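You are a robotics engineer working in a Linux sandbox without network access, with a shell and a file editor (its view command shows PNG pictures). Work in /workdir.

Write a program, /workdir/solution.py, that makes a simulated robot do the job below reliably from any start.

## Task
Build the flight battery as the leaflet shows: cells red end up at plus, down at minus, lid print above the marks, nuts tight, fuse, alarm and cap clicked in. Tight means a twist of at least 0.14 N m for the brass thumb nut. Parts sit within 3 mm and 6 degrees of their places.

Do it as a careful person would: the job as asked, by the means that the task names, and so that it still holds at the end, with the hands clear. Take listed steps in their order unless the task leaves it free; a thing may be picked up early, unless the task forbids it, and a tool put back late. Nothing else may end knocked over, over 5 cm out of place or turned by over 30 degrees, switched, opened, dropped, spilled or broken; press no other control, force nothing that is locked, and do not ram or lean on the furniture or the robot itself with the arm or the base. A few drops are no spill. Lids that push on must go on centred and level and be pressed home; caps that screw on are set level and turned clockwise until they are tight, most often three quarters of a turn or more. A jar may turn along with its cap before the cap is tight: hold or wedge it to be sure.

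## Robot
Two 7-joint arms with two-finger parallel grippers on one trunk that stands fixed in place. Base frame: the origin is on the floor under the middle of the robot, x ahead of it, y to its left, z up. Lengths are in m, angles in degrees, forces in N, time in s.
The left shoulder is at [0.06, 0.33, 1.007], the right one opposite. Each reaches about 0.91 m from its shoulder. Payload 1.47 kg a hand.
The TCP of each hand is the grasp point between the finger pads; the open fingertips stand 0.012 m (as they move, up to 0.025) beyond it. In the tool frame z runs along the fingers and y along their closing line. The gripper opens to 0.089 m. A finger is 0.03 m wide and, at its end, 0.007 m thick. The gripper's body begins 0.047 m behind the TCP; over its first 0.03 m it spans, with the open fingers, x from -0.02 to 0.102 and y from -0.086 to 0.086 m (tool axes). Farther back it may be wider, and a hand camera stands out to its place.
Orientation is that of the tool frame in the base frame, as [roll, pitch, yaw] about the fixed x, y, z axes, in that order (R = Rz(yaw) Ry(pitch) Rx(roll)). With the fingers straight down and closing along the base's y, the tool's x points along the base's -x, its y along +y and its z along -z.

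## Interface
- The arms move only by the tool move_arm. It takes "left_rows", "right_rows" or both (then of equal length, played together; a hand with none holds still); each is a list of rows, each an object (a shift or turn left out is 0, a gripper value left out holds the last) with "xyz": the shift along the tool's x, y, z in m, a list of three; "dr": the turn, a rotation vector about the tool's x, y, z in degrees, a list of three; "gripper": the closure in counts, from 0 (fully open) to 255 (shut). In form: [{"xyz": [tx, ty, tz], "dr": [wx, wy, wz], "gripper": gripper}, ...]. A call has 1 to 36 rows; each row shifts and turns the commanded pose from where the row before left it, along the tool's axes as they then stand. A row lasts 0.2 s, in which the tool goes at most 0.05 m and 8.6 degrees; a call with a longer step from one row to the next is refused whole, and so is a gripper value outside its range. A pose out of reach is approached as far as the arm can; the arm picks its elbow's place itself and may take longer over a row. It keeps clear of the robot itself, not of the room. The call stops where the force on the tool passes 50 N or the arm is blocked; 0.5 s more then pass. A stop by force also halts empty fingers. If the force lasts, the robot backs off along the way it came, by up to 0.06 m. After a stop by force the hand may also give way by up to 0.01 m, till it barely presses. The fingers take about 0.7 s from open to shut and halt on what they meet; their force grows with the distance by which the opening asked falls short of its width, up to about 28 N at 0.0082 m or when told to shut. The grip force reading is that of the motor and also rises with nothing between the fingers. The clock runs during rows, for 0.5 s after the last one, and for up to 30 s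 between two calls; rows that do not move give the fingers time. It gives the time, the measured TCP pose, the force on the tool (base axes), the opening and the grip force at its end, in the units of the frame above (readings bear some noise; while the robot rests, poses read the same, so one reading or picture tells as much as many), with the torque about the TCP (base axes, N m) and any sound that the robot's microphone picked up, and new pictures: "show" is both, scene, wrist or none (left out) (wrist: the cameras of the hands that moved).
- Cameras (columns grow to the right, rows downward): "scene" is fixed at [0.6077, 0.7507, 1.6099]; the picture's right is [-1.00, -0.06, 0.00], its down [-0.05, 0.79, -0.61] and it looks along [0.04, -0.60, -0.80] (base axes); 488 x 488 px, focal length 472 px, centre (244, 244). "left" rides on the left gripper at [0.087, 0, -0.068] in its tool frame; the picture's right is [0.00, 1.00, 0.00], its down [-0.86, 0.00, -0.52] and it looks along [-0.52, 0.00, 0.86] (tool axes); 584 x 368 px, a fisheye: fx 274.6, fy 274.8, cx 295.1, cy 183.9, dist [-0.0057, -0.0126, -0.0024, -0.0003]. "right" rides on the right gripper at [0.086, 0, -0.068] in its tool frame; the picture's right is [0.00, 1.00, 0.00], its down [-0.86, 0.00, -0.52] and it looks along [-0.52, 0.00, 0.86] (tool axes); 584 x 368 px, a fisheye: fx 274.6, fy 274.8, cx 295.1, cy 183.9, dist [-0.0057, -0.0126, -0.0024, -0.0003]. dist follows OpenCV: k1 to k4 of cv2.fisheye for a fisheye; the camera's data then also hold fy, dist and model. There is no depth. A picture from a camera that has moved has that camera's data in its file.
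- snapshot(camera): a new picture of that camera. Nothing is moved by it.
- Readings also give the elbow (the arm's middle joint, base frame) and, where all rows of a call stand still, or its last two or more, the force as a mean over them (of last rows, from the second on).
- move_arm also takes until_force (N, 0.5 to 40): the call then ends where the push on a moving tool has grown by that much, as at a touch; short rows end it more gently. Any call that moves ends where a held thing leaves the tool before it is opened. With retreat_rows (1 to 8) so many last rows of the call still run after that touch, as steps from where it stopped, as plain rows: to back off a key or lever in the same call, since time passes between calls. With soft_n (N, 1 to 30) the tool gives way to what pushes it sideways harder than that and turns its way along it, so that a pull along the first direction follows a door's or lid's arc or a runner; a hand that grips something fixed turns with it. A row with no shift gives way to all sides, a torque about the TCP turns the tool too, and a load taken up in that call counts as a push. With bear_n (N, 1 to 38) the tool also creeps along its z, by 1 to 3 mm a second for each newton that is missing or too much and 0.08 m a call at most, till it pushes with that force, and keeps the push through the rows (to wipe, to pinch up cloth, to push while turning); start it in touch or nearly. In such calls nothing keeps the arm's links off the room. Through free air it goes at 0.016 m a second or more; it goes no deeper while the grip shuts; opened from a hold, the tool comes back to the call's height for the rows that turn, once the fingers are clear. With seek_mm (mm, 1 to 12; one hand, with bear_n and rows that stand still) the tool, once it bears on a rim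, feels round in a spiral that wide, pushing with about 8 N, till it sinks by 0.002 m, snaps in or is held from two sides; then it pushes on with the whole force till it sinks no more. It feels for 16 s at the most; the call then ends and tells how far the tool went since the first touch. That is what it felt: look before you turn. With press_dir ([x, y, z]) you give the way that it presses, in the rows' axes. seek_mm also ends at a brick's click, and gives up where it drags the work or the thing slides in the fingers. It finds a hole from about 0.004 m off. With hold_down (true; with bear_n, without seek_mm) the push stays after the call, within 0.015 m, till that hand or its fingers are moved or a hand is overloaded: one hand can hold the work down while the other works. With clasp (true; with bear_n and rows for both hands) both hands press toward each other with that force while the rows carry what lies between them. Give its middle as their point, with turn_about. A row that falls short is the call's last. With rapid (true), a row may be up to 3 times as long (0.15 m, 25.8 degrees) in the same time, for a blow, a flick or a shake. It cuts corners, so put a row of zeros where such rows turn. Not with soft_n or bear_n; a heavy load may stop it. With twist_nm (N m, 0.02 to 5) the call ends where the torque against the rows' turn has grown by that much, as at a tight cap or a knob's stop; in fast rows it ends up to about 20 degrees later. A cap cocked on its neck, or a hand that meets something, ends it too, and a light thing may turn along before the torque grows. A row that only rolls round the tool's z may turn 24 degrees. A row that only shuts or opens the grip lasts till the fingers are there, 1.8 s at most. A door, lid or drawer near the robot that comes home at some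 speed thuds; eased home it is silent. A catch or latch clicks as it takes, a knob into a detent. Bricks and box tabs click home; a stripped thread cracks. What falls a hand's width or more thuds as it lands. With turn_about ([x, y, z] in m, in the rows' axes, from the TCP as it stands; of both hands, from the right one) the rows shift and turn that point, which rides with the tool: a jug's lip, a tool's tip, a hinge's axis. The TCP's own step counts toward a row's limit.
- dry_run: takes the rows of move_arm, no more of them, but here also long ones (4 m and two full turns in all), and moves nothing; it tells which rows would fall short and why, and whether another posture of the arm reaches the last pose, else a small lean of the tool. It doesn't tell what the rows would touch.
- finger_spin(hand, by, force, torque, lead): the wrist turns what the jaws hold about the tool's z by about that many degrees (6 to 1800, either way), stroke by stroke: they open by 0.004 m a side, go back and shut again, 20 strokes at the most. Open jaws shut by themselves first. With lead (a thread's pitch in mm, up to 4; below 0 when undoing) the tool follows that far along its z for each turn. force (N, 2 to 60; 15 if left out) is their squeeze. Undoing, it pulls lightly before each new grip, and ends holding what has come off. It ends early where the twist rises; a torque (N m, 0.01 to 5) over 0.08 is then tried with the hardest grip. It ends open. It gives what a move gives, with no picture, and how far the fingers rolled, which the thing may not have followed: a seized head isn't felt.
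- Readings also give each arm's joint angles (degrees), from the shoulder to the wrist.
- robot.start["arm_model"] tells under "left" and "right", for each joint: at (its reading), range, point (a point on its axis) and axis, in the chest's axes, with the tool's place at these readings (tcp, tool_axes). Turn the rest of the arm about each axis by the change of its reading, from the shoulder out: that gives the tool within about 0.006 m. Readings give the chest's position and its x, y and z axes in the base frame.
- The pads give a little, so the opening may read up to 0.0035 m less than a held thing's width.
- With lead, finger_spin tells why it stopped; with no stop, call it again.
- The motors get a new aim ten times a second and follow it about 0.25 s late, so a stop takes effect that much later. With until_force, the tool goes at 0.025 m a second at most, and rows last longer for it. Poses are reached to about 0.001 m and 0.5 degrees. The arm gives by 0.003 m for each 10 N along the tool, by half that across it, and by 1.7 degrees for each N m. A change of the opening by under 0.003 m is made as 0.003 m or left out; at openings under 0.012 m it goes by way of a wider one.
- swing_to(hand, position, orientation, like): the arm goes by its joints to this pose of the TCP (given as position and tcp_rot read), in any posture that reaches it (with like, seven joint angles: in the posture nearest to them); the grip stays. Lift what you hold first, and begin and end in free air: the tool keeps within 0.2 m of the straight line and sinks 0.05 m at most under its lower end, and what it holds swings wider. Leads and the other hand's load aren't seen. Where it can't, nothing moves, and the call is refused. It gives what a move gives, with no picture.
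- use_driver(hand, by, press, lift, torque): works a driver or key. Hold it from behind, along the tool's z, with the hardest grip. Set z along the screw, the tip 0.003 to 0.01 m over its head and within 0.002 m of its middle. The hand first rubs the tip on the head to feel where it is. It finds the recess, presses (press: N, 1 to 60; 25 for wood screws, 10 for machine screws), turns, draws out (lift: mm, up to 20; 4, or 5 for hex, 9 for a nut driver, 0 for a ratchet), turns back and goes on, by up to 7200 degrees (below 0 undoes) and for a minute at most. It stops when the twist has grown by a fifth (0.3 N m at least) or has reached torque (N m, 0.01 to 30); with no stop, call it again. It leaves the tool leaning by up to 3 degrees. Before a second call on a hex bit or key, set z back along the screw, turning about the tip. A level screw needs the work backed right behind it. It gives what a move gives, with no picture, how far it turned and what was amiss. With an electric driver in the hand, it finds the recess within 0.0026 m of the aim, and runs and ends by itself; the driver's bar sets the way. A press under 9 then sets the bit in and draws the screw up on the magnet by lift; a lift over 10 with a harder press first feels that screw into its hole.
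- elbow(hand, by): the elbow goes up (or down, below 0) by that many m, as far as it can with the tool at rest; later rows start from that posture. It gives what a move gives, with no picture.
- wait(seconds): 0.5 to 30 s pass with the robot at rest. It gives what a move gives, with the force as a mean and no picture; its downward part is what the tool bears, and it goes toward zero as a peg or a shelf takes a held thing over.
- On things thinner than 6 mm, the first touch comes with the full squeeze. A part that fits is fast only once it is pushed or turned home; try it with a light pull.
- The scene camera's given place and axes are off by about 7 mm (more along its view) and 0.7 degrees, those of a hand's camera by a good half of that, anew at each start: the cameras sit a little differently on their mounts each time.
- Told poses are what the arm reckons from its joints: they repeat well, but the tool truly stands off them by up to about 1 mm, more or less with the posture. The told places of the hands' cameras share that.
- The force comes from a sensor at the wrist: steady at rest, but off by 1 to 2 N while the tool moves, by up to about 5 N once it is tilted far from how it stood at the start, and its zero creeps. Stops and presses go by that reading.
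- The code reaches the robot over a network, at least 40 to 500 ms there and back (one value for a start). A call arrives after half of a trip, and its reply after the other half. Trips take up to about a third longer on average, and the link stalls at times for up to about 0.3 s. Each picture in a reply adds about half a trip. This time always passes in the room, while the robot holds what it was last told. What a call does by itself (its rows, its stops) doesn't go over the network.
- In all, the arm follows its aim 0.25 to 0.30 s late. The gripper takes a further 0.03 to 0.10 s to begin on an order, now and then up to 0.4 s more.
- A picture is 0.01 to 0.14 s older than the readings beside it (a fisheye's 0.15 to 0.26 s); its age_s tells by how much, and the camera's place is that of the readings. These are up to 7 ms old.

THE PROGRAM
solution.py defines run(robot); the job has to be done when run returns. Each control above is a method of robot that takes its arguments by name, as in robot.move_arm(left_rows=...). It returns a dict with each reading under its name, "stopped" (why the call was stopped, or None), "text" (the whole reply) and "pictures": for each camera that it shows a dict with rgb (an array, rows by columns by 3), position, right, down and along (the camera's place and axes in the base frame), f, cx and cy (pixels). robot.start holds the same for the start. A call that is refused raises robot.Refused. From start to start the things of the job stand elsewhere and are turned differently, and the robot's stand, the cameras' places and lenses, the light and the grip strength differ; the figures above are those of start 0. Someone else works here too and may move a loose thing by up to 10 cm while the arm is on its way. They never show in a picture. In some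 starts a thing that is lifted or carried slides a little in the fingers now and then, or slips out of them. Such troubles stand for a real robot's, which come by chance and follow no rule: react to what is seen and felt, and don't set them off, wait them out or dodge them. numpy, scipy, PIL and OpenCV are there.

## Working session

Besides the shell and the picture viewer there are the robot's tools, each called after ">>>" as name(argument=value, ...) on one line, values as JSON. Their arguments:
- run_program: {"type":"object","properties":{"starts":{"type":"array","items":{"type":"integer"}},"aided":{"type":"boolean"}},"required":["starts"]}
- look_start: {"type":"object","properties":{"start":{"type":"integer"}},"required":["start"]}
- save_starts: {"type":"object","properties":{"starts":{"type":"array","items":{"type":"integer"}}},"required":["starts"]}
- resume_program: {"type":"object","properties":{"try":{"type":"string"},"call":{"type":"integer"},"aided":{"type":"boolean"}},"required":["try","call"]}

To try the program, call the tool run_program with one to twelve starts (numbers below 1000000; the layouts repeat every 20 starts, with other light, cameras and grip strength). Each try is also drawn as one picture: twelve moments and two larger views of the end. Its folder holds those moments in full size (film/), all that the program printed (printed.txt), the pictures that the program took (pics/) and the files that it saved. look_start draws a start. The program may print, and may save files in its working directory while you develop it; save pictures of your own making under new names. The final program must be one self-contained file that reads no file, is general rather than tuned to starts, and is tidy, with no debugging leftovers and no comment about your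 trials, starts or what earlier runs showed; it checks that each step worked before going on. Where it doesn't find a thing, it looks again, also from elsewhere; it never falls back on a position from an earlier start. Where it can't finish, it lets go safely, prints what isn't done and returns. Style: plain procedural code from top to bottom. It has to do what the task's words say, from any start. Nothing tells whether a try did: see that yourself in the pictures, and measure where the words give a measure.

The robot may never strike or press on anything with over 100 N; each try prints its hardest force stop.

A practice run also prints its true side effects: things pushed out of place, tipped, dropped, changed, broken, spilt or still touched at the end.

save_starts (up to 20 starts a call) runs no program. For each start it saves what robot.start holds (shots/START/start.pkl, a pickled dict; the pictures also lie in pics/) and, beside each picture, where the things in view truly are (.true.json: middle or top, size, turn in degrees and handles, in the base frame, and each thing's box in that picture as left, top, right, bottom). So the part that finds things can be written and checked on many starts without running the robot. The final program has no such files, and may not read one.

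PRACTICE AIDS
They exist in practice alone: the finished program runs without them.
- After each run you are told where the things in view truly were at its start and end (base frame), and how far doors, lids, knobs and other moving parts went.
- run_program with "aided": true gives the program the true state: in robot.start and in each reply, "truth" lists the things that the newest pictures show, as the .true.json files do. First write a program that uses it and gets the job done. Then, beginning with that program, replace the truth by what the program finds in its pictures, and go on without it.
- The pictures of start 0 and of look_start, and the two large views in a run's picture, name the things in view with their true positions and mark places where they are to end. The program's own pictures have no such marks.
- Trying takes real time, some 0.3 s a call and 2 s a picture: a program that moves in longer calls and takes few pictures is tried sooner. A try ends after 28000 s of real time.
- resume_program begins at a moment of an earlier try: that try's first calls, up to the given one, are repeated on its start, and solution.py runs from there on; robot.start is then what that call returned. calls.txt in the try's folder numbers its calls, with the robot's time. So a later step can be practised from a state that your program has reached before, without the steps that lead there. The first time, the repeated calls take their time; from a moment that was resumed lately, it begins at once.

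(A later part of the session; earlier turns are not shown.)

```bash
cd /workdir/dev; cat src/a_geometry.py src/b_shapes.py
```

```text
"""Builds the flight battery: finds each part with the hand cameras, then fits it."""
from functools import lru_cache
from itertools import product

import cv2
import numpy as np
from scipy import ndimage
from scipy.spatial.transform import Rotation

MM = 0.001
DEGREE = np.pi / 180
TABLE = 0.740
X, Y, Z = np.eye(3)
HANDS = ("left", "right")
OTHER = {"left": "right", "right": "left"}

readings = {}  # the robot's latest readings
aims = {}      # each hand's commanded pose, where it is known better than from the readings
holding = {}   # for a hand that holds something: the thing, its pose in the tool frame and the grip
mounts = {}    # each camera's offset from its told place
whites = {}    # how each camera sees the table's grey
things = []    # all that has been found; a part of the pack has its seat under "fitted"
sounds = []    # what has been heard since a part was last taken
shunned = []   # the plans that have been tried in vain on the present part


class Setback(Exception):
    """A step that has not worked."""


def require(outcome, trouble):
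    if not outcome:
        raise Setback(trouble)
    return outcome


# ---------------------------------------------------------------- poses

def unit(v):
    return v / (np.linalg.norm(v, axis=-1, keepdims=True) + 1e-12)


def turn(axis, degrees):
    return cv2.Rodrigues(unit(np.array(axis, float)) * degrees * DEGREE)[0]


def turn_vector(rotation):
    return Rotation.from_matrix(rotation).as_rotvec()


def angle_between(a, b):
    return np.degrees(np.arccos(np.clip(np.dot(unit(a), unit(b)), -1, 1)))


def turn_onto(a, b):
    """The shortest turn that takes direction a onto direction b."""
    axis = np.cross(a, b)
    return turn(axis if np.linalg.norm(axis) > 1e-9 else np.cross(a, X + 0.01 * Y), angle_between(a, b))


def frame(position=(0, 0, 0), rotation=np.eye(3)):
    pose = np.eye(4)
    pose[:3, :3], pose[:3, 3] = rotation, position
    return pose


def inverse(pose):
    return frame(-pose[:3, :3].T @ pose[:3, 3], pose[:3, :3].T)


def carry(pose, points):
    return points @ pose[:3, :3].T + pose[:3, 3]


def shifted(pose, shift):
    return frame(pose[:3, 3] + shift, pose[:3, :3])


def twisted(twists):
    """Poses from twists: a shift and a rotation vector each."""
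    flat = np.reshape(twists, (-1, 6))
    poses = np.tile(np.eye(4), (len(flat), 1, 1))
    poses[:, :3, :3], poses[:, :3, 3] = Rotation.from_rotvec(flat[:, 3:]).as_matrix(), flat[:, :3]
    return poses.reshape(np.shape(twists)[:-1] + (4, 4))


def twist_between(start, end):
    """The twist, in the start's own axes, that leads to the end."""
    step = inverse(start) @ end
    return np.r_[step[:3, 3], turn_vector(step[:3, :3])]


def spread(mm, degrees):
    return np.r_[np.broadcast_to(mm, 3) * MM, np.broadcast_to(degrees, 3) * DEGREE]


# ---------------------------------------------------------------- bodies made of blocks

def box(colour, x, y, z):
    """A block given by its ranges in mm; one number stands for a range about zero."""
    spans = np.array([(-s, s) if np.isscalar(s) else sorted(s) for s in (x, y, z)], float) * MM
    return {"colour": colour, "round": False, "mid": spans.mean(1), "half": np.ptp(spans, axis=1) / 2}


def slab(colour, middle, half, z):
    """A block given by its middle and half sizes in plan."""
    return box(colour, *[(m - h, m + h) for m, h in zip(middle, half)], z)


def rod(colour, x, radius, z):
    """An upright cylinder on the x axis."""
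    return {**slab(colour, (x, 0), (radius, radius), z), "round": True}


def mirrored(axis, *blocks):
    return [{**block, "mid": block["mid"] * flip} for block in blocks for flip in (1, 1 - 2 * axis)]


def distance_to(block, points):
    """Signed distance from points to a block's surface."""
    a, b, c = (np.abs(points[..., k] - block["mid"][k]) - block["half"][k] for k in range(3))
    if block["round"]:
        a = np.hypot(a + block["half"][0], b + block["half"][1]) - block["half"][0]
        b = np.minimum(a, 0)
    outside = np.sqrt(np.maximum(a, 0) ** 2 + np.maximum(b, 0) ** 2 + np.maximum(c, 0) ** 2)
    return outside + np.minimum(np.maximum(np.maximum(a, b), c), 0)


def block_at(blocks, points):
    """Index of the block that fills each point, or -1; a hole cuts the blocks before it."""
    found = np.full(points.shape[:-1], -1)
    for index, block in enumerate(blocks):
        found[distance_to(block, points) < 0] = -1 if block["colour"] == "hole" else index
    return found


def passage(block, eye, rays):
    """How far along the rays a block begins and ends."""
    start, half = (eye - block["mid"]).astype(np.float32), block["half"].astype(np.float32)
    middle, reach = -start[:, None] / rays, half[:, None] / np.abs(rays)
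    if not block["round"]:
        return (middle - reach).max(0), (middle + reach).min(0)
    flat = rays[0] ** 2 + rays[1] ** 2
    nearest = -(start[0] * rays[0] + start[1] * rays[1]) / flat
    miss = (start[0] * rays[1] - start[1] * rays[0]) ** 2 / flat
    chord = np.sqrt(np.maximum(half[0] ** 2 - miss, 0) / flat)
    return np.maximum(middle[2] - reach[2], nearest - chord), np.minimum(middle[2] + reach[2], nearest + chord)


def cast(blocks, eye, rays):
    """The distance to the first surface that each unit ray meets, and that block's index or -1."""
    rays = np.ascontiguousarray(np.where(np.abs(rays) < 1e-7, 1e-7, rays).T, np.float32)
    passages = [passage(block, eye, rays) for block in blocks]
    holes = [(k, *passages[k]) for k, block in enumerate(blocks) if block["colour"] == "hole"]
    depth, found = np.full(rays.shape[1], np.inf, np.float32), np.full(rays.shape[1], -1)
    for index, (block, (enter, leave)) in enumerate(zip(blocks, passages)):
        if block["colour"] != "hole":
            for _, begin, end in 2 * [hole for hole in holes if hole[0] > index]:
                enter = np.where((begin - 0.01 * MM < enter) & (enter < end), end, enter)
            hit = (enter > 0) & (enter < leave - 0.01 * MM) & (enter < depth + 0.01 * MM)
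            depth[hit], found[hit] = enter[hit], index
    return depth, found


def steps_across(half, spacing):
    count = max(1, round(2 * half / spacing))
    return (np.arange(count) + 0.5) / count * 2 - 1


def outwards(radius, spacing):
    angles = np.pi * steps_across(max(np.pi * radius, 4 * spacing), spacing)
    return np.c_[np.cos(angles), np.sin(angles), 0 * angles]


def rim_samples(block, spacing):
    """Rows of (place in block units, normal of one face, normal of the other) along a block's edges."""
    if block["round"]:
        return [(out + end, out, end) for out in outwards(block["half"][0], spacing) for end in (Z, -Z)]
    return [(t * along + a + b, a, b)
            for k, (along, one, other) in enumerate(((X, Y, Z), (Y, Z, X), (Z, X, Y)))
            for t in steps_across(block["half"][k], spacing) for a in (one, -one) for b in (other, -other)]


def edge_samples(blocks, spacing):
    """Points and tangents of the outer edges and colour borders of a body."""
    colours = np.array([block["colour"] for block in blocks] + ["hole"])
    points, tangents = [], []
    for index, block in enumerate(blocks):
        place, one, other = np.array(rim_samples(block, spacing)).transpose(1, 0, 2)
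        at = block["mid"] + place * block["half"]
        around = np.array([block_at(blocks, at + 0.2 * MM * (a * one + b * other))
                           for a in (-1, 1) for b in (-1, 1)])
        filled = (around >= 0).sum(0)
        mixed = ((around >= 0) & (colours[around] != block["colour"])).any(0)
        if block["colour"] == "hole":
            keep = filled == 1
        else:
            keep = (around[0] == index) & ((filled == 1) | (mixed & (filled < 4)))
        points.append(at[keep])
        tangents.append(np.cross(one, other)[keep])
    return np.concatenate(points), np.concatenate(tangents)


def outline_samples(shape, eye):
    """The edge samples of a body, with the flanks of its cylinders as the eye sees them."""
    points, tangents = ([part] for part in shape["edges"])
    for block in shape["blocks"]:
        towards = (eye - block["mid"]) * [1, 1, 0]
        cosine = block["half"][0] / (np.linalg.norm(towards) + 1e-9)
        if block["round"] and block["colour"] != "hole" and cosine < 1 and block["half"][2] > MM:
            heights = steps_across(block["half"][2], shape["spacing"])[:, None] * block["half"][2] * Z
            for side in (-1, 1):
                out = cosine * unit(towards) + side * np.sqrt(1 - cosine ** 2) * np.cross(Z, unit(towards))
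                points.append(block["mid"] + out * block["half"][0] + heights)
                tangents.append(np.tile(Z, (len(heights), 1)))
    return np.concatenate(points), np.concatenate(tangents)


def face_samples(block, spacing):
    """Rows of (place in block units, normal scaled by the area it stands for) on a block's faces."""
    half, rows = block["half"], []
    if block["round"]:
        around, heights = outwards(half[0], spacing), steps_across(half[2], spacing)
        area = 4 * np.pi * half[0] * half[2] / len(around) / len(heights)
        rows += [(out + t * Z, out * area) for out in around for t in heights]
    for i, j, k in [(0, 1, 2)] if block["round"] else [(0, 1, 2), (1, 2, 0), (2, 0, 1)]:
        cells = list(product(steps_across(half[i], spacing), steps_across(half[j], spacing)))
        area, axes = 4 * half[i] * half[j] / len(cells), np.eye(3)
        rows += [(a * axes[i] + b * axes[j] + side * axes[k], side * axes[k] * area)
                 for a, b in cells for side in (-1, 1) if not block["round"] or np.hypot(a, b) < 1]
    return rows


def surface_samples(blocks, spacing):
    """Points, area-scaled normals and colours of a body's outer faces, sorted by colour."""
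    points, normals, colours = [], [], []
    for index, block in sorted(enumerate(blocks), key=lambda item: item[1]["colour"]):
        place, normal = np.array(face_samples(block, spacing)).transpose(1, 0, 2)
        at = block["mid"] + place * block["half"]
        under, over = (block_at(blocks, at + side * 0.1 * MM * unit(normal)) for side in (-1, 1))
        keep = (over < 0) & (under == index)
        points += list(at[keep])
        normals += list(normal[keep])
        colours += [block["colour"]] * keep.sum()
    return np.array(points), np.array(normals), np.array(colours)


# ---------------------------------------------------------------- the parts
# Sizes are in mm. Each part's x runs along the pack, y across it and z up, as it is fitted.
# The base's marks face -y and begin with plus at -x.

WELLS = [-62.5 + 25 * k for k in range(6)]
WINDOWS = (-50, 0, 50)
STUD = 89
SOCKETS = {"fuse": -41.1, "alarm": 0, "cap": 39}
BLOCKS = {
    "base": [box("orange", 99, 21, (0, 18)), *mirrored(X, box("orange", (75, 99), 21, (18, 55))),
             *[rod("hole", x, 10.9, (6, 18)) for x in WELLS], *mirrored(Y, box("hole", 80, (14.4, 18), (7, 55))),
             *mirrored(X, rod("steel", STUD, 2, (55, 106)), rod("steel", STUD, 2.4, (106, 119.5)))],
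    "studs": mirrored(X, rod("steel", STUD, 2.4, (106, 119.5))),
    "cell": [rod("blue", 0, 10.5, (0, 61)), rod("red", 0, 10.5, (61, 69.5)),
             rod("steel", 0, 4.5, (69, 70)), rod("steel", 0, 9, (0, 0.5))],
    "grid": [box("slate", 77, 14, (0, 10)), *mirrored(X, box("slate", (77, 99), 14, (0, 25))),
             *[slab("hole", (x, 0), (21.5, 7.5), (0, 10)) for x in WINDOWS],
             *mirrored(X, rod("hole", STUD, 2.7, (0, 25)))],
    "link": [box("orange", 21, 7, (0, 1.2)), box("red", 9, 2.8, (1.2, 16))],
    "panel": [box("lime", 79, 1.5, (0, 89))],
    "lid": [box("orange", 99, 21, (0, 12)), *mirrored(X, rod("hole", STUD, 2.7, (0, 12))),
            *[slab(colour, (SOCKETS[plug], 0), half, (12, 20)) for plug, outer, rim, slot in
              (("fuse", "black", (15.7, 4), (13, 1)), ("alarm", "white", (12, 5.9), (8.8, 2.4)),
               ("cap", "yellow", (10, 6), (7.3, 3))) for colour, half in ((outer, rim), ("hole", slot))]],
    "nut": [rod("brass", 0, 10, (4.5, 15)), rod("brass", 0, 6.3, (0, 4.5)), rod("hole", 0, 2.6, (0, 15))],
    "fuse": [box("green", 14.5, 4, (0, 20)), *mirrored(X, box("steel", (4.4, 12.5), 0.5, (-7.2, 0)))],
    "alarm": [box("black", 11.8, 6.8, (0, 19.6)), box("white", 8.6, 2, (-6.2, 0)),
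              *mirrored(X, rod("white", 5.8, 4.3, (19.6, 21.4)))],
    "cap": [box("yellow", 9.3, 5, (0, 16)), box("yellow", 6.8, 2.4, (-7, 0))],
    "tray": [box("wood", 125, 145, (0, 8)),
             *[slab(colour, (x, -68), (a - wall, b - wall), (8, 16))
               for x, a, b in ((75, 17.6, 5.4), (0, 11.6, 7.6), (-75, 13.3, 7))
               for colour, wall in (("wood", 0), ("hole", 4.1))]],
    "rack": [box("wood", 110, 145, (0, 8)),
             *[slab(colour, middle, (half, half), (8, 18)) for middle in product((-60, 0, 60), (-110, -45))
               for colour, half in (("wood", 15.6), ("hole", 11.9))],
             *[slab(colour, (0, y), half, (8, 20)) for y in (46.5, 118)
               for colour, half in (("wood", (86, 7.4)), ("hole", (80.5, 2.2)))]],
}
BOARDS = ("tray", "rack")
KEY_COLOURS = {"link": "red"}  # what shows a part from afar, where that isn't its first block


def tip_at(width):
    """How far the fingertips stand beyond the TCP at an opening."""
    return np.sqrt(0.055 ** 2 - (width / 2 - 0.0089) ** 2) - 0.031


def finger_blocks(width):
    pad, tip = width / 2 / MM + 0.15, tip_at(width) / MM
    return mirrored(Y, box("black", (-15.5, 12.2), (pad, pad + 1.6), (tip - 38, tip)),
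                    box("black", 15, (pad + 1.6, pad + 6.9), (tip - 39, tip - 1.2)),
                    box("black", 7, (pad + 6.9, pad + 13.8), (tip - 39, tip - 10.3)))


def hand_blocks(width):
    """The gripper with its linkage and camera, in the tool frame."""
    pad, tip = width / 2 / MM, tip_at(width) / MM
    linkage = mirrored(Y, box("black", 17, (pad + 1, pad + 19), (tip - 50, tip - 33)),
                       box("black", 17, (pad / 2, pad + 34), (tip - 62, tip - 44)),
                       box("black", 17, (pad / 4, min(pad + 50, 87)), (-85, tip - 54)))
    return finger_blocks(width) + linkage + [
        box("black", (-24, 30), 54, (-100, -47)), box("black", 40, 54, (-165, -100)),
        box("black", (-63, -30), 30, (-122, -78)), box("black", (30, 90), 18, (-130, -90)),
        box("black", (70, 118), 24, (-102, -56))]


def body_of(blocks, spacing):
    edges = edge_samples(blocks, spacing)
    middle = (edges[0].min(0) + edges[0].max(0)) / 2
    corners = [block["mid"] + block["half"] * np.array(place) for block in blocks if block["colour"] != "hole"
               for place in ([out + end for out in outwards(1, 0.4) for end in (Z, -Z)] if block["round"]
                             else product((-1, 1), repeat=3))]
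    return {"blocks": blocks, "spacing": spacing, "edges": edges, "middle": middle,
            "corners": np.r_[corners, edges[0][::7]],
            "half": np.ptp(edges[0], axis=0) / 2, "radius": np.linalg.norm(edges[0] - middle, axis=1).max()}


@lru_cache(maxsize=None)
def hand_shape(width_mm):
    shape = body_of(hand_blocks(width_mm * MM), 12 * MM)
    return {**shape, "skin": np.r_[shape["corners"], shape["edges"][0]]}


def sphere_directions(count):
    heights = steps_across(1, 2 / count)
    angles, radii = np.arange(count) * np.pi * (3 - np.sqrt(5)), np.sqrt(1 - heights ** 2)
    return np.c_[radii * np.cos(angles), radii * np.sin(angles), heights]


SIGHTS = sphere_directions(120)


@lru_cache(maxsize=None)
def shape_of(kind):
    """A part's blocks and samples, with the area that each sample shows toward each line of sight."""
    blocks = BLOCKS[kind]
    size = np.sqrt(np.prod(np.sort(2 * blocks[0]["half"])[1:]))
    shape = body_of(blocks, np.clip(size / 30, 1 * MM, 3 * MM))
    points, normals, colours = surface_samples(blocks, min(size / 11, 12 * MM))
    areas = []
    for sight in SIGHTS:
        rays = points - shape["middle"] - sight
        free = cast(blocks, shape["middle"] + sight, unit(rays))[0] > np.linalg.norm(rays, axis=1) - MM
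        areas.append(np.maximum(normals @ sight, 0) * free)
    skin = np.r_[surface_samples(blocks, min(size / 8, 8 * MM))[0], edge_samples(blocks, 3 * MM)[0]]
    return {**shape, "points": points.astype(np.float32), "colours": colours, "skin": skin,
            "areas": np.array(areas, np.float32) / np.sum(areas, axis=1).mean()}


def new_thing(kind, pose):
    return {"kind": kind, "shape": shape_of(kind), "pose": pose}


def middle_of(thing):
    return carry(thing["pose"], thing["shape"]["middle"])


def is_small(thing):
    return thing["shape"]["radius"] < 0.06


def all_but(*left_out):
    return [thing for thing in things if not any(thing is other for other in left_out)]


def pack_parts():
    return [thing for thing in things if "fitted" in thing]


def stands_level(kind):
    return kind in (*BOARDS, "base") or kind.startswith("pack")


def over_pack(points):
    """Which points lie over the pack's outline, once it has been begun."""
    found = np.zeros(points.shape[:-1], bool)
    for base in pack_parts():
        if base["kind"] == "base":
            found |= (np.abs(carry(inverse(base["pose"]), points)[..., :2]) < (0.105, 0.028)).all(-1)
    return found
```

```bash
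cd /workdir/dev; cat src/c_vision.py
```

```text
# ---------------------------------------------------------------- pictures

# Against the table's grey: log red/green, log blue/green, their spreads, least and most brightness.
COLOURS = {
    "table": (0.0, 0.0, 0.04, 0.05, 0.76, 1.15), "wood": (0.21, -0.36, 0.04, 0.08, 0.65, 1.55),
    "orange": (0.5, -0.53, 0.09, 0.14, 0.4, 1.8), "red": (1.0, -0.1, 0.2, 0.12, 0.65, 1.7),
    "brass": (0.26, -0.88, 0.06, 0.17, 0.55, 1.3), "yellow": (0.26, -1.08, 0.05, 0.2, 1.15, 2.0),
    "lime": (0.02, -0.56, 0.05, 0.13, 0.6, 1.8), "green": (-0.6, -0.58, 0.15, 0.11, 0.5, 1.4),
    "blue": (-0.4, 0.35, 0.17, 0.11, 0.45, 1.5), "slate": (0.0, 0.02, 0.05, 0.06, 0.25, 0.68),
    "black": (0.0, -0.01, 0.06, 0.08, 0.0, 0.45), "steel": (0.0, 0.0, 0.06, 0.07, 1.12, 2.0),
    "white": (0.04, -0.06, 0.06, 0.07, 1.1, 2.2),
}
NAMES = list(COLOURS)
WORTH = 120  # edge points err alike, so a body counts for no more than this many in one picture
CROSS = cv2.getStructuringElement(cv2.MORPH_CROSS, (3, 3))


def project(view, points):
    """Pixels of points given in the camera's frame."""
    x, y, z = points[..., 0], points[..., 1], points[..., 2]
    fx, fy, cx, cy, *dist = view["lens"]
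    off = np.sqrt(x * x + y * y) + 1e-9
    angle = np.arctan2(off, z)
    square = angle * angle
    scale = angle / off * (1 + square * (dist[0] + square * (dist[1] + square * (dist[2] + square * dist[3]))))
    return np.stack([cx + fx * x * scale, cy + fy * y * scale], -1).astype(points.dtype)


def pixels_of(view, points):
    return project(view, carry(inverse(view["camera"]), points))


def in_picture(view, pixels, border=4):
    limit = np.array(view["rgb"].shape[1::-1]) - 1 - border
    return (((pixels > border) & (pixels < limit)).all(-1)
            & (np.linalg.norm(pixels - view["lens"][2:4], axis=-1) < view["lens"][0] - border))


def sample(image, pixels, how=cv2.INTER_LINEAR):
    return cv2.remap(image, np.asarray(pixels, np.float32), None, how)


@lru_cache(maxsize=None)
def coarse_rays(lens, size):
    """The rays of a picture at half its size, in the camera's frame."""
    rows, columns = np.mgrid[0.5:size[0]:2, 0.5:size[1]:2]
    x, y = (columns - lens[2]) / lens[0], (rows - lens[3]) / lens[1]
    angle = off = np.hypot(x, y) + 1e-9
    for _ in range(8):
        angle = off / np.polyval([*lens[:3:-1], 1], angle ** 2)
    return np.dstack([x / off * np.sin(angle), y / off * np.sin(angle), np.cos(angle)]).astype(np.float32)


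def hand_thing(hand):
    return {"kind": "hand", "shape": hand_shape(round(readings[hand + "_gripper_width"] / MM)), "pose": tool(hand)}


def tool(hand):
    rotation = Rotation.from_euler("xyz", readings[hand + "_tcp_rot"], degrees=True).as_matrix()
    return frame(readings[hand + "_position"], rotation)


def view_from(hand, picture):
    axes = Rotation.from_matrix(np.transpose([picture["right"], picture["down"], picture["along"]])).as_matrix()
    own = hand_thing(hand)
    own["shape"] = {**own["shape"], "blocks": own["shape"]["blocks"][:-4]}
    return {"rgb": np.asarray(picture["rgb"]), "hands": [own, hand_thing(OTHER[hand])], "hand": hand,
            "width": readings[hand + "_gripper_width"],
            "lens": tuple(map(float, (picture["f"], picture["fy"], picture["cx"], picture["cy"], *picture["dist"]))),
            "camera": frame(picture["position"], axes) @ mounts.get(hand, np.eye(4))}


def table_grey(view):
    """The colour of the bare table, from the plain pixels whose rays end on it."""
    rays = coarse_rays(view["lens"], view["rgb"].shape[:2]) @ view["camera"][:3, :3].T
    spots = view["camera"][:3, 3] + rays * (TABLE - view["camera"][2, 3]) / np.minimum(rays[..., 2:], -1e-3)
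    rgb = view["rgb"][::2, ::2].astype(np.float32)
    plain = (np.abs(spots[..., :2] - (0.7, 0)) < (0.2, 0.6)).all(-1) & (np.ptp(rgb, axis=2) < 0.25 * rgb.max(2))
    plain &= rgb[..., 1] > 0.6 * np.percentile(rgb[..., 1], 70)
    if plain.mean() > 0.08:
        whites[view["hand"]] = np.median(rgb[plain], axis=0)
    return whites.get(view["hand"], np.full(3, 110, np.float32))


def likeness(view):
    """For each colour, how like it each pixel is, from 0 to 255."""
    if "likeness" not in view:
        rgb = cv2.GaussianBlur(view["rgb"].astype(np.float32), (0, 0), 0.6) / table_grey(view)
        red, green, blue = np.log(np.moveaxis(rgb, 2, 0) + 0.1)
        light = np.log(rgb.max(2) + 0.01)
        layers = []
        for warm, cool, warm_spread, cool_spread, least, most in COLOURS.values():
            beyond = np.clip(light, float(np.log(least + 0.01)), float(np.log(most))) - light
            square = ((red - green - warm) / warm_spread) ** 2 + ((blue - green - cool) / cool_spread) ** 2
            layers.append((255 / (1 + (square + (beyond / 0.06) ** 2) / 8) ** 4).astype(np.uint8))
        view["likeness"] = np.array(layers)
    return view["likeness"]


def paint(view, thing):
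    """Adds a thing to what a picture is expected to show."""
    eye, shape = inverse(thing["pose"]) @ view["camera"], thing["shape"]
    points = carry(inverse(eye), shape["edges"][0])
    pixels = project(view, points[points[:, 2] > 0]) / 2
    if len(pixels):
        (left, top), (right, bottom) = np.maximum([pixels.min(0) - 2, pixels.max(0) + 3], 0).astype(int)
        rays, label, depth = (image[top:bottom, left:right] for image in (
            coarse_rays(view["lens"], view["rgb"].shape[:2]), view["label"], view["depth"]))
        far, found = (a.reshape(depth.shape) for a in
                      cast(shape["blocks"], eye[:3, 3], rays.reshape(-1, 3) @ eye[:3, :3].T))
        nearer = far < depth
        depth[nearer] = (far + 0.02 * (found == 0) * (thing["kind"] in BOARDS))[nearer]
        label[nearer] = np.array([NAMES.index(b["colour"]) if b["colour"] != "hole" else 0
                                  for b in shape["blocks"]])[found[nearer]]


def expect(views, known):
    """Sets what the pictures should show with only the known things there."""
    for view in views:
        inside = in_picture(view, project(view, coarse_rays(view["lens"], view["rgb"].shape[:2])))
        view["label"], view["depth"] = np.zeros(inside.shape, np.uint8), np.float32(2) * inside
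        for thing in known + view["hands"]:
            paint(view, thing)


def evidence(view, colours):
    """How much better each colour explains the pixels than the known things do, and those things' distances."""
    like = likeness(view)
    label, depth = (cv2.resize(view[name], like.shape[:0:-1], interpolation=cv2.INTER_NEAREST)
                    for name in ("label", "depth"))
    known = np.maximum(np.take_along_axis(like, label[None], 0)[0], like[0]).astype(np.float32)
    gains = []
    for colour in colours:
        own, rival = like[NAMES.index(colour)], known if colour == "wood" else np.maximum(known, like[1]) + 3
        gain = (own - rival) / (own + rival + 5)
        # Blur takes about a pixel off each coloured patch.
        gains.append(gain if colour in ("slate", "black", "wood") else cv2.dilate(gain, CROSS))
    return gains, depth


# ---------------------------------------------------------------- finding parts by their colours

def blocked(eye, points, others, slack=MM):
    """Which points the other things hide from the eye."""
    rays, far = unit(points - eye), np.linalg.norm(points - eye, axis=1)
    hidden = np.zeros(len(points), bool)
    for other in others:
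        offset, back = middle_of(other) - eye, inverse(other["pose"])
        near = np.linalg.norm(offset - rays * np.clip(rays @ offset, 0, far)[:, None], axis=1)
        near = near < other["shape"]["radius"]
        if near.any():
            depth = cast(other["shape"]["blocks"], carry(back, eye), rays[near] @ back[:3, :3].T)[0]
            hidden[near] |= depth < far[near] - slack
    return hidden


def likely_spots(kind, views, count, near, within):
    """The places over the table where a kind's colour shows unexplained in most pictures."""
    shape = shape_of(kind)
    colour = KEY_COLOURS.get(kind, shape["blocks"][0]["colour"])
    step = 4 * MM
    plan = np.moveaxis(np.mgrid[0.46:0.925:step, -0.66:0.66:step], 0, -1).astype(np.float32)
    heights = {"cell": (13, 40), "panel": (6, 52)}.get(kind, (20,) if stands_level(kind) else (5, 10, 15))
    shelves = (28, 62, 84, 102, 116) if pack_parts() else ()  # heights at which a part may lie on the pack
    points = np.stack([np.dstack([plan, np.full(plan.shape[:2], TABLE + h * MM, np.float32)]) for h in heights + shelves])
    allowed = np.linalg.norm(points[..., :2] - near[:2], axis=-1) < within
    allowed[len(heights):] &= over_pack(points[len(heights):])
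    total, seen = np.zeros((2,) + points.shape[:-1], np.float32)
    for view in views:
        (gain,), depth = evidence(view, [colour])
        for layer, spots in enumerate(carry(inverse(view["camera"]).astype(np.float32), points)):
            pixels = project(view, spots)
            visible = sample(depth, pixels, cv2.INTER_NEAREST) > np.linalg.norm(spots, axis=-1)
            total[layer] += sample(gain, pixels) * visible
            seen[layer] += visible
    blur = np.clip(0.3 * shape["radius"] / step, 1, 14) if kind != "cell" else 1.5
    strength = np.maximum(total / (seen + 0.5), 0)
    strength = ndimage.gaussian_filter(strength, (0, blur, blur)) * allowed
    peaks = np.argwhere((strength == ndimage.maximum_filter(strength, (3, 5, 5))) & (strength > 0.1 * strength.max()))
    return [points[tuple(peak)] for peak in sorted(peaks, key=lambda peak: -strength[tuple(peak)])[:count]]


def views_of(views, spot, radius):
    """The nearest few pictures that show a place."""
    usable = [view for view in views if in_picture(view, pixels_of(view, spot), -radius / 2 / MM)]
    return sorted(usable, key=lambda view: np.linalg.norm(view["camera"][:3, 3] - spot))[:4]


def scorer(shape, usable, spot):
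    """A function that gives, for poses near the spot, the picture area explained and the area shown."""
    colours, starts = np.unique(shape["colours"], return_index=True)
    layers = [evidence(view, colours) for view in usable]

    def score(poses):
        explained, shown = np.zeros((2, len(poses)))
        for view, (gains, depth) in zip(usable, layers):
            seen = (inverse(view["camera"]) @ poses).astype(np.float32)
            points = shape["points"] @ seen[:, :3, :3].transpose(0, 2, 1) + seen[:, None, :3, 3]
            middles = seen[:, :3, :3] @ shape["middle"] + seen[:, :3, 3]
            sights = (-np.einsum("nij,ni->nj", seen[:, :3, :3], middles) @ SIGHTS.T).argmax(1)
            pixels, far = project(view, points), np.sqrt(np.einsum("...i,...i", points, points))
            areas = shape["areas"][sights] * (sample(depth, pixels, cv2.INTER_NEAREST) > far - 2 * MM)
            areas *= (float(np.linalg.norm(view["camera"][:3, 3] - spot)) / far) ** 2
            for gain, first, last in zip(gains, starts, [*starts[1:], None]):
                explained += (sample(gain, pixels[:, first:last]) * areas[:, first:last]).sum(1)
            shown += areas.sum(1)
        return explained / max(len(usable), 1), shown / max(len(usable), 1)
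    return score


def height_of(shape, poses):
    """How far each pose holds a body above the table and the boards; below 0 where it sinks in."""
    points = shape["corners"] @ poses[..., :3, :3].swapaxes(-1, -2) + poses[..., None, :3, 3]
    heights = points[..., 2] - TABLE
    for board in things:
        if board["kind"] in BOARDS and board["shape"] is not shape:
            plate = distance_to(board["shape"]["blocks"][0], carry(inverse(board["pose"]), points))
            heights = np.minimum(heights, plate)
    return heights.min(-1)


def climb(shape, merit, poses, steps, free=(1, 1, 1, 1, 1, 1)):
    """Improves each pose by trial steps along and about its axes; gives the poses best first."""
    levers = np.sqrt((shape["half"] ** 2).sum() - shape["half"] ** 2)
    moves = np.diag(np.r_[1, 1, 1, 1.3 / levers])[np.array(free, bool)]
    pivot, rows = frame(shape["middle"]), np.arange(len(poses))
    merits = merit(poses)
    for step in steps:
        trials = poses[:, None] @ (pivot @ twisted(np.r_[moves, -moves] * step) @ inverse(pivot))
        found = merit(trials.reshape(-1, 4, 4)).reshape(len(poses), -1)
        ahead, behind = np.hsplit(found, 2)
        bend = np.maximum(2 * merits[:, None] - ahead - behind, 1e-6)
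        joint = poses @ pivot @ twisted(np.clip((ahead - behind) / 2 / bend, -1, 1) @ moves * step) @ inverse(pivot)
        trials = np.concatenate([trials, joint[:, None], poses[:, None]], 1)
        found = np.c_[found, merit(joint), merits]
        poses, merits = trials[rows, found.argmax(1)], found.max(1)
    return poses[np.argsort(-merits)]


def ways_up(kind):
    """Directions in a part's frame that may point up as it lies."""
    if stands_level(kind):
        return [Z]
    if kind in ("cell", "nut"):
        return [turn(Y, angle) @ Z for angle in range(0, 181, 30)]
    ups = [up for up in product((-1, 0, 1), repeat=3) if any(up) and (up[1], up[0]) >= (0, 0)]
    if kind in ("lid", "grid", "panel"):
        return [np.array(up, float) for up in (*ups, (0, -1, 0)) if np.abs(up).sum() == 1 and not up[0]]
    return unit(np.array(ups, float))


def sameness(kind, one, other):
    """How far apart two poses of a part are, in m, where turns that leave it as it looks don't count."""
    shape = shape_of(kind)
    axes = [Z] if kind in ("cell", "nut") else [X, Y] if kind == "panel" else [X, Z]
    cosines = [(one[:3, :3] @ axis) @ (other[:3, :3] @ axis) for axis in axes]
    cosines = [c if axis is Z or stands_level(kind) or kind == "lid" else abs(c) for c, axis in zip(cosines, axes)]
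    apart = np.linalg.norm(carry(one, shape["middle"]) - carry(other, shape["middle"]))
    return apart + np.arccos(np.clip(min(cosines), -1, 1)) * shape["radius"]


def distinct(kind, poses, count):
    kept = []
    for pose in poses:
        if len(kept) < count and all(sameness(kind, pose, other) > 5 * MM for other in kept):
            kept.append(pose)
    return np.array(kept)


def flipped(shape, pose, axis, degrees):
    return pose @ frame(shape["middle"], turn(axis, degrees)) @ frame(-shape["middle"])


def thing_near(kind, views, spot):
    """The resting thing near the spot that explains the pictures' colours and edges best."""
    shape = shape_of(kind)
    views = views_of(views, spot, shape["radius"])
    score = scorer(shape, views, spot)
    planar, long = stands_level(kind), shape["radius"] > 0.06
    free = (1, 1, 0, 0, 0, 1) if planar else (1, 1, 1, 1, 1, kind not in ("cell", "nut"))

    def merit(poses):
        height = 0 if planar else height_of(shape, poses) / MM
        return score(poses)[0] - 0.03 * np.maximum(-height - 1, 0) - 0.025 * np.clip(height - 1.5, 0, 8)

    seeds = []
    for up in ways_up(kind):
        poses = np.array([frame(spot, turn(Z, yaw) @ turn_onto(up, Z)) for yaw in range(0, 360, 12)])
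        poses = poses @ frame(-shape["middle"])
        sink = carry(poses[0], shape["edges"][0])[:, 2].min() - TABLE - (0 if planar else 4 * MM)
        poses[:, 2, 3] -= min(sink, 0) if over_pack(spot) else sink
        merits = merit(poses)
        peaks = np.flatnonzero((merits >= np.roll(merits, 1)) & (merits >= np.roll(merits, -1)))
        seeds += list(poses[peaks[np.argsort(-merits[peaks])[:4 if planar else 2]]])
    step = np.clip(0.15 * shape["radius"], 2.5 * MM, 12 * MM)
    poses = distinct(kind, climb(shape, merit, np.array(seeds), step * np.array([1, 1, 0.7]), free), 7)
    poses = climb(shape, merit, poses, np.geomspace(0.7 * step, 1.2 * MM, 6), free)
    if long:
        variants = [poses[0] @ frame(X * shift * MM) for shift in (-50, -25, 25, 50)]
    else:
        variants = [flipped(shape, poses[0], *way) for way in ((Z, 180), (X, 180), (Y, 90), (Y, -90))]
    poses = climb(shape, merit, np.r_[poses, variants], np.array([3, 2, 1.5, 1, 0.7, 0.5]) * MM, free)
    poses = distinct(kind, poses, 3 if planar else 6)
    doubt = spread((8, 8, 0.3), (0.2, 0.2, 4)) if planar else spread(3, 8)
    reaches = (12, 9, 6, 4, 3, 2) if long else (4, 3, 2, 1.5)

    def sharpened(pose):
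        thing = new_thing(kind, pose)
        (good, count), = measure([[thing]], views, [doubt], reaches=reaches)
        (explained,), (shown,) = score(thing["pose"][None])
        upright = thing["pose"][2, 2] > 0.96
        return {**thing, "match": explained / (shown + 0.05), "fit": good / (count + 10), "edges": count,
                "merit": merit(thing["pose"][None])[0] + 0.1 * upright}

    merits = merit(poses)
    found = [sharpened(pose) for pose in poses[merits >= merits[0] - 0.25]]
    if kind in (*BOARDS, "lid"):
        found += [sharpened(flipped(shape, thing["pose"], Z, 180)) for thing in found[:2]]
    most = max(thing["edges"] for thing in found) + 10
    for thing in found:
        thing["merit"] += (2 * thing["fit"] - 0.8) * thing["edges"] / most
    return max(found, key=lambda thing: thing["merit"])


def search(kind, views, near, within, tries=3):
    """The best unexplained thing of a kind that the pictures show within a distance of a place, or None."""
    found = []
    for spot in likely_spots(kind, views, tries, near, within):
        thing = thing_near(kind, views, spot)
        if thing["match"] > 0.55 and thing["fit"] > 0.7:
            return thing
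        if thing["match"] > 0.2 and thing["fit"] > 0.25:
            found.append(thing)
    return max(found, key=lambda thing: thing["merit"], default=None)


# ---------------------------------------------------------------- measuring by edges

def edge_lines(view, camera, points, tangents):
    """For edge points in the base frame: their pixels, the picture's directions across them, and how many
    pixels they go that way as they move along each axis."""
    back = inverse(camera)
    pixels = project(view, carry(back, points))
    slopes = np.stack([project(view, carry(back, points + 1e-5 * axis)) - pixels for axis in (X, Y, Z)], -1) / 1e-5
    across = unit(np.einsum("nij,nj->ni", slopes, tangents))[:, ::-1] * (-1, 1)
    return pixels, across, np.einsum("ni,nij->nj", across, slopes)


def rises(view, pixels, across, steps):
    """How the colour changes at steps across each edge point."""
    line = pixels[:, None] + across[:, None] * np.r_[steps[0] - 0.5, steps, steps[-1] + 0.5][:, None]
    corner = np.clip(line.min((0, 1)) - 5, 0, np.array(view["rgb"].shape[1::-1]) - 8).astype(int)
    right, bottom = np.maximum(line.max((0, 1)) + 6, corner + 8).astype(int)
    image = cv2.GaussianBlur(view["rgb"][corner[1]:bottom, corner[0]:right].astype(np.float32), (0, 0), 0.6)
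    along = across[:, None, ::-1] * (1, -1)
    profile = sum(sample(image, line - corner + side * along, cv2.INTER_CUBIC) for side in (-0.7, 0.7)) / 2
    return profile[:, 2:] - profile[:, :-2]


def likely_offsets(view, thing, eye, points, lines, reach):
    """The edge points' offsets under the one shift of a thing that puts its colours on the right sides of them."""
    pixels, across, slopes = lines
    steps, back, blocks = np.arange(-reach - 4, reach + 4.1, 0.5), inverse(thing["pose"]), thing["shape"]["blocks"]
    names = np.array([NAMES.index(block["colour"]) if block["colour"] != "hole" else -1 for block in blocks] + [-1])
    sides = [names[cast(blocks, carry(back, eye), unit(points + side * unit(slopes) - eye) @ back[:3, :3].T)[1]]
             for side in (-0.6 * MM, 0.6 * MM)]
    votes = 0.06 * np.sqrt(np.minimum(np.linalg.norm(rises(view, pixels, across, steps), axis=2), 60))
    for sign, colours in zip((-1, 1), sides):
        for colour in set(colours[(sides[0] != sides[1]) & (colours >= 0)]):
            rows = (colours == colour) & (sides[0] != sides[1])
            like = sample(likeness(view)[colour], pixels[rows, None] + across[rows, None] * steps[:, None])
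            like = np.minimum(like / 80, 1)
            votes[rows] += sign * ndimage.correlate1d(like, np.sign(np.arange(-8, 9)) / 8, mode="nearest")
    shifts = np.mgrid[-7:8, -7:8, -7:8].reshape(3, -1) / 7
    shifts = shifts[:, np.linalg.norm(shifts, axis=0) <= 1]
    offsets = np.clip(slopes @ shifts * reach / np.median(np.linalg.norm(slopes, axis=1)), -reach - 4, reach + 4)
    met = np.take_along_axis(votes, np.round(2 * (offsets - steps[0])).astype(int), 1).mean(0)
    return offsets[:, (met - 0.04 * (shifts ** 2).sum(0)).argmax()]


def edge_offsets(view, lines, reach, likely=0, outward=None):
    """How many pixels across each edge point the picture's edge lies, and the weight of that. With outward,
    only steps from dark to light that way count."""
    pixels, across, slopes = lines
    pixels, steps = pixels + across * np.reshape(likely, (-1, 1)), np.arange(-reach - 0.5, reach + 0.6, 0.5)
    rise = rises(view, pixels, across, steps)
    if outward is None:
        rise = np.linalg.norm(rise, axis=2)
    else:
        rise = np.maximum(rise.sum(2) * np.sign((slopes * outward).sum(1))[:, None], 0)
    before, at, after, steps = rise[:, :-2], rise[:, 1:-1], rise[:, 2:], steps[1:-1]
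    merit = np.sqrt(at) * (at >= before) * (at >= after) * np.exp(-(steps / reach) ** 2)
    peak = np.arange(len(pixels)), merit.argmax(1)
    offsets = steps[peak[1]] + ((before - after) / 4 / np.minimum(before - 2 * at + after, -1e-6))[peak]
    weights = np.clip((at[peak] - 3) / 15, 0, 1) * (merit[peak] > 0) * in_picture(view, pixels, reach + 3)
    return likely + offsets, weights / (1 + (4 * offsets / reach) ** 2) * (2 / reach) ** 2


def twist_terms(pose, points, slopes):
    """The slopes with a twist of the pose that carries the points."""
    local = slopes @ pose[:3, :3]
    return np.c_[local, np.cross(carry(inverse(pose), points), local)]


def visible_edges(thing, eye, others):
    points, tangents = outline_samples(thing["shape"], carry(inverse(thing["pose"]), eye))
    points, tangents = carry(thing["pose"], points), tangents @ thing["pose"][:3, :3].T
    keep = ~blocked(eye, points, [thing]) & (np.abs((unit(points - eye) * tangents).sum(1)) < 0.95)
    points, tangents = points[keep], tangents[keep]
    aside = unit(np.cross(tangents, points - eye)) * 0.8 * MM
    keep = ~blocked(eye, np.r_[points + aside, points - aside], others, 3 * MM).reshape(2, -1).any(0)
    return points[keep], tangents[keep]


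def measure(groups, views, doubts, view_doubts=None, reaches=(4, 3, 2, 2, 1.5), axes=None):
    """Fits rigid groups of things to the pictures' edges, each camera being free to shift a little. A doubt is a
    group's spread along and about the given axes, else the base's. The first thing of a group counts most;
    for each of those it gives how many edge points fit, and of how many."""
    origins = [frame(middle_of(group[0]), rotation) for group, rotation in zip(groups, axes or [np.eye(3)] * len(groups))]
    members = [(i, thing, inverse(origins[i]) @ thing["pose"]) for i, group in enumerate(groups) for thing in group]
    origins += [view["camera"] for view in views]
    stiffness = np.concatenate([*doubts, *(view_doubts or [spread(0.4, 0.1)] * len(views))]) ** -2.0
    twists = np.zeros((len(origins), 6))
    for reach in reaches:
        poses = origins @ twisted(twists)
        matrix, pull = np.diag(stiffness), -stiffness * twists.ravel()
        fits = np.zeros((len(groups), 2))
        for (i, thing, _), (j, view) in product(members, enumerate(views, len(groups))):
            first, eye = thing is groups[i][0], poses[j][:3, 3]
            if reach > 4 and not first:
                continue
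            points, tangents = visible_edges(thing, eye, all_but(thing) + view["hands"])
            inside = in_picture(view, project(view, carry(inverse(poses[j]), points)), 6)
            points, tangents = points[inside], tangents[inside]
            if len(points):
                lines = edge_lines(view, poses[j], points, tangents)
                likely = likely_offsets(view, thing, eye, points, lines, reach) if reach > 4 else 0
                offsets, weights = edge_offsets(view, lines, min(reach, 4), likely)
                fits[i] += np.multiply(first, (((weights > 0.05) & (np.abs(offsets) < 0.8)).sum(), len(points)))
                weights = weights * WORTH / (WORTH + len(points)) * (1 if first else 0.3)
                terms = np.c_[twist_terms(poses[i], points, lines[2]), -twist_terms(poses[j], points, lines[2])]
                columns = np.r_[6 * i:6 * i + 6, 6 * j:6 * j + 6]
                matrix[np.ix_(columns, columns)] += terms.T @ (terms * weights[:, None])
                pull[columns] += terms.T @ (weights * offsets)
        twists += np.linalg.solve(matrix, pull).reshape(-1, 6)
        for i, thing, offset in members:
            thing["pose"] = origins[i] @ twisted(twists[i]) @ offset
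    for view, twist in zip(views, twists[len(groups):]):
        view["refined"] = view["camera"] @ twisted(twist)
    return fits


def calibrate(hand, views):
    """Finds how a camera sits on its mount from the outline of its own fingers at several openings."""
    stiffness, twist = spread(3.5, 0.25) ** -2.0, np.zeros(6)
    for reach in (28, 20, 14, 10, 6, 4, 3, 2, 2, 1.5, 1.5):
        matrix, pull, fits = np.diag(stiffness), -stiffness * twist, []
        for view in views:
            blocks, pose, camera = finger_blocks(view["width"]), view["hands"][0]["pose"], view["camera"] @ twisted(twist)
            points, tangents = edge_samples(blocks, MM)
            eye = carry(inverse(pose), camera[:3, 3])
            aside = unit(np.cross(tangents, points - eye)) * 0.5 * MM
            one, other = (cast(blocks, eye, unit(points + side * aside - eye))[1] >= 0 for side in (-1, 1))
            keep = (one != other) & (points[:, 2] > tip_at(view["width"]) - 24 * MM)
            outward = (aside * np.where(one, 1, -1)[:, None])[keep] @ pose[:3, :3].T
            points, tangents = carry(pose, points[keep]), tangents[keep] @ pose[:3, :3].T
            lines = edge_lines(view, camera, points, tangents)
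            offsets, weights = edge_offsets(view, lines, reach, outward=outward)
            terms = -twist_terms(camera, points, lines[2])
            matrix += terms.T @ (terms * weights[:, None])
            pull += terms.T @ (weights * offsets)
            fits += list((weights > 0.05) & (np.abs(offsets) < 0.8))
        twist += np.linalg.solve(matrix, pull)
    if np.mean(fits) > 0.6:
        mounts[hand] = twisted(twist)
    return hand in mounts
```

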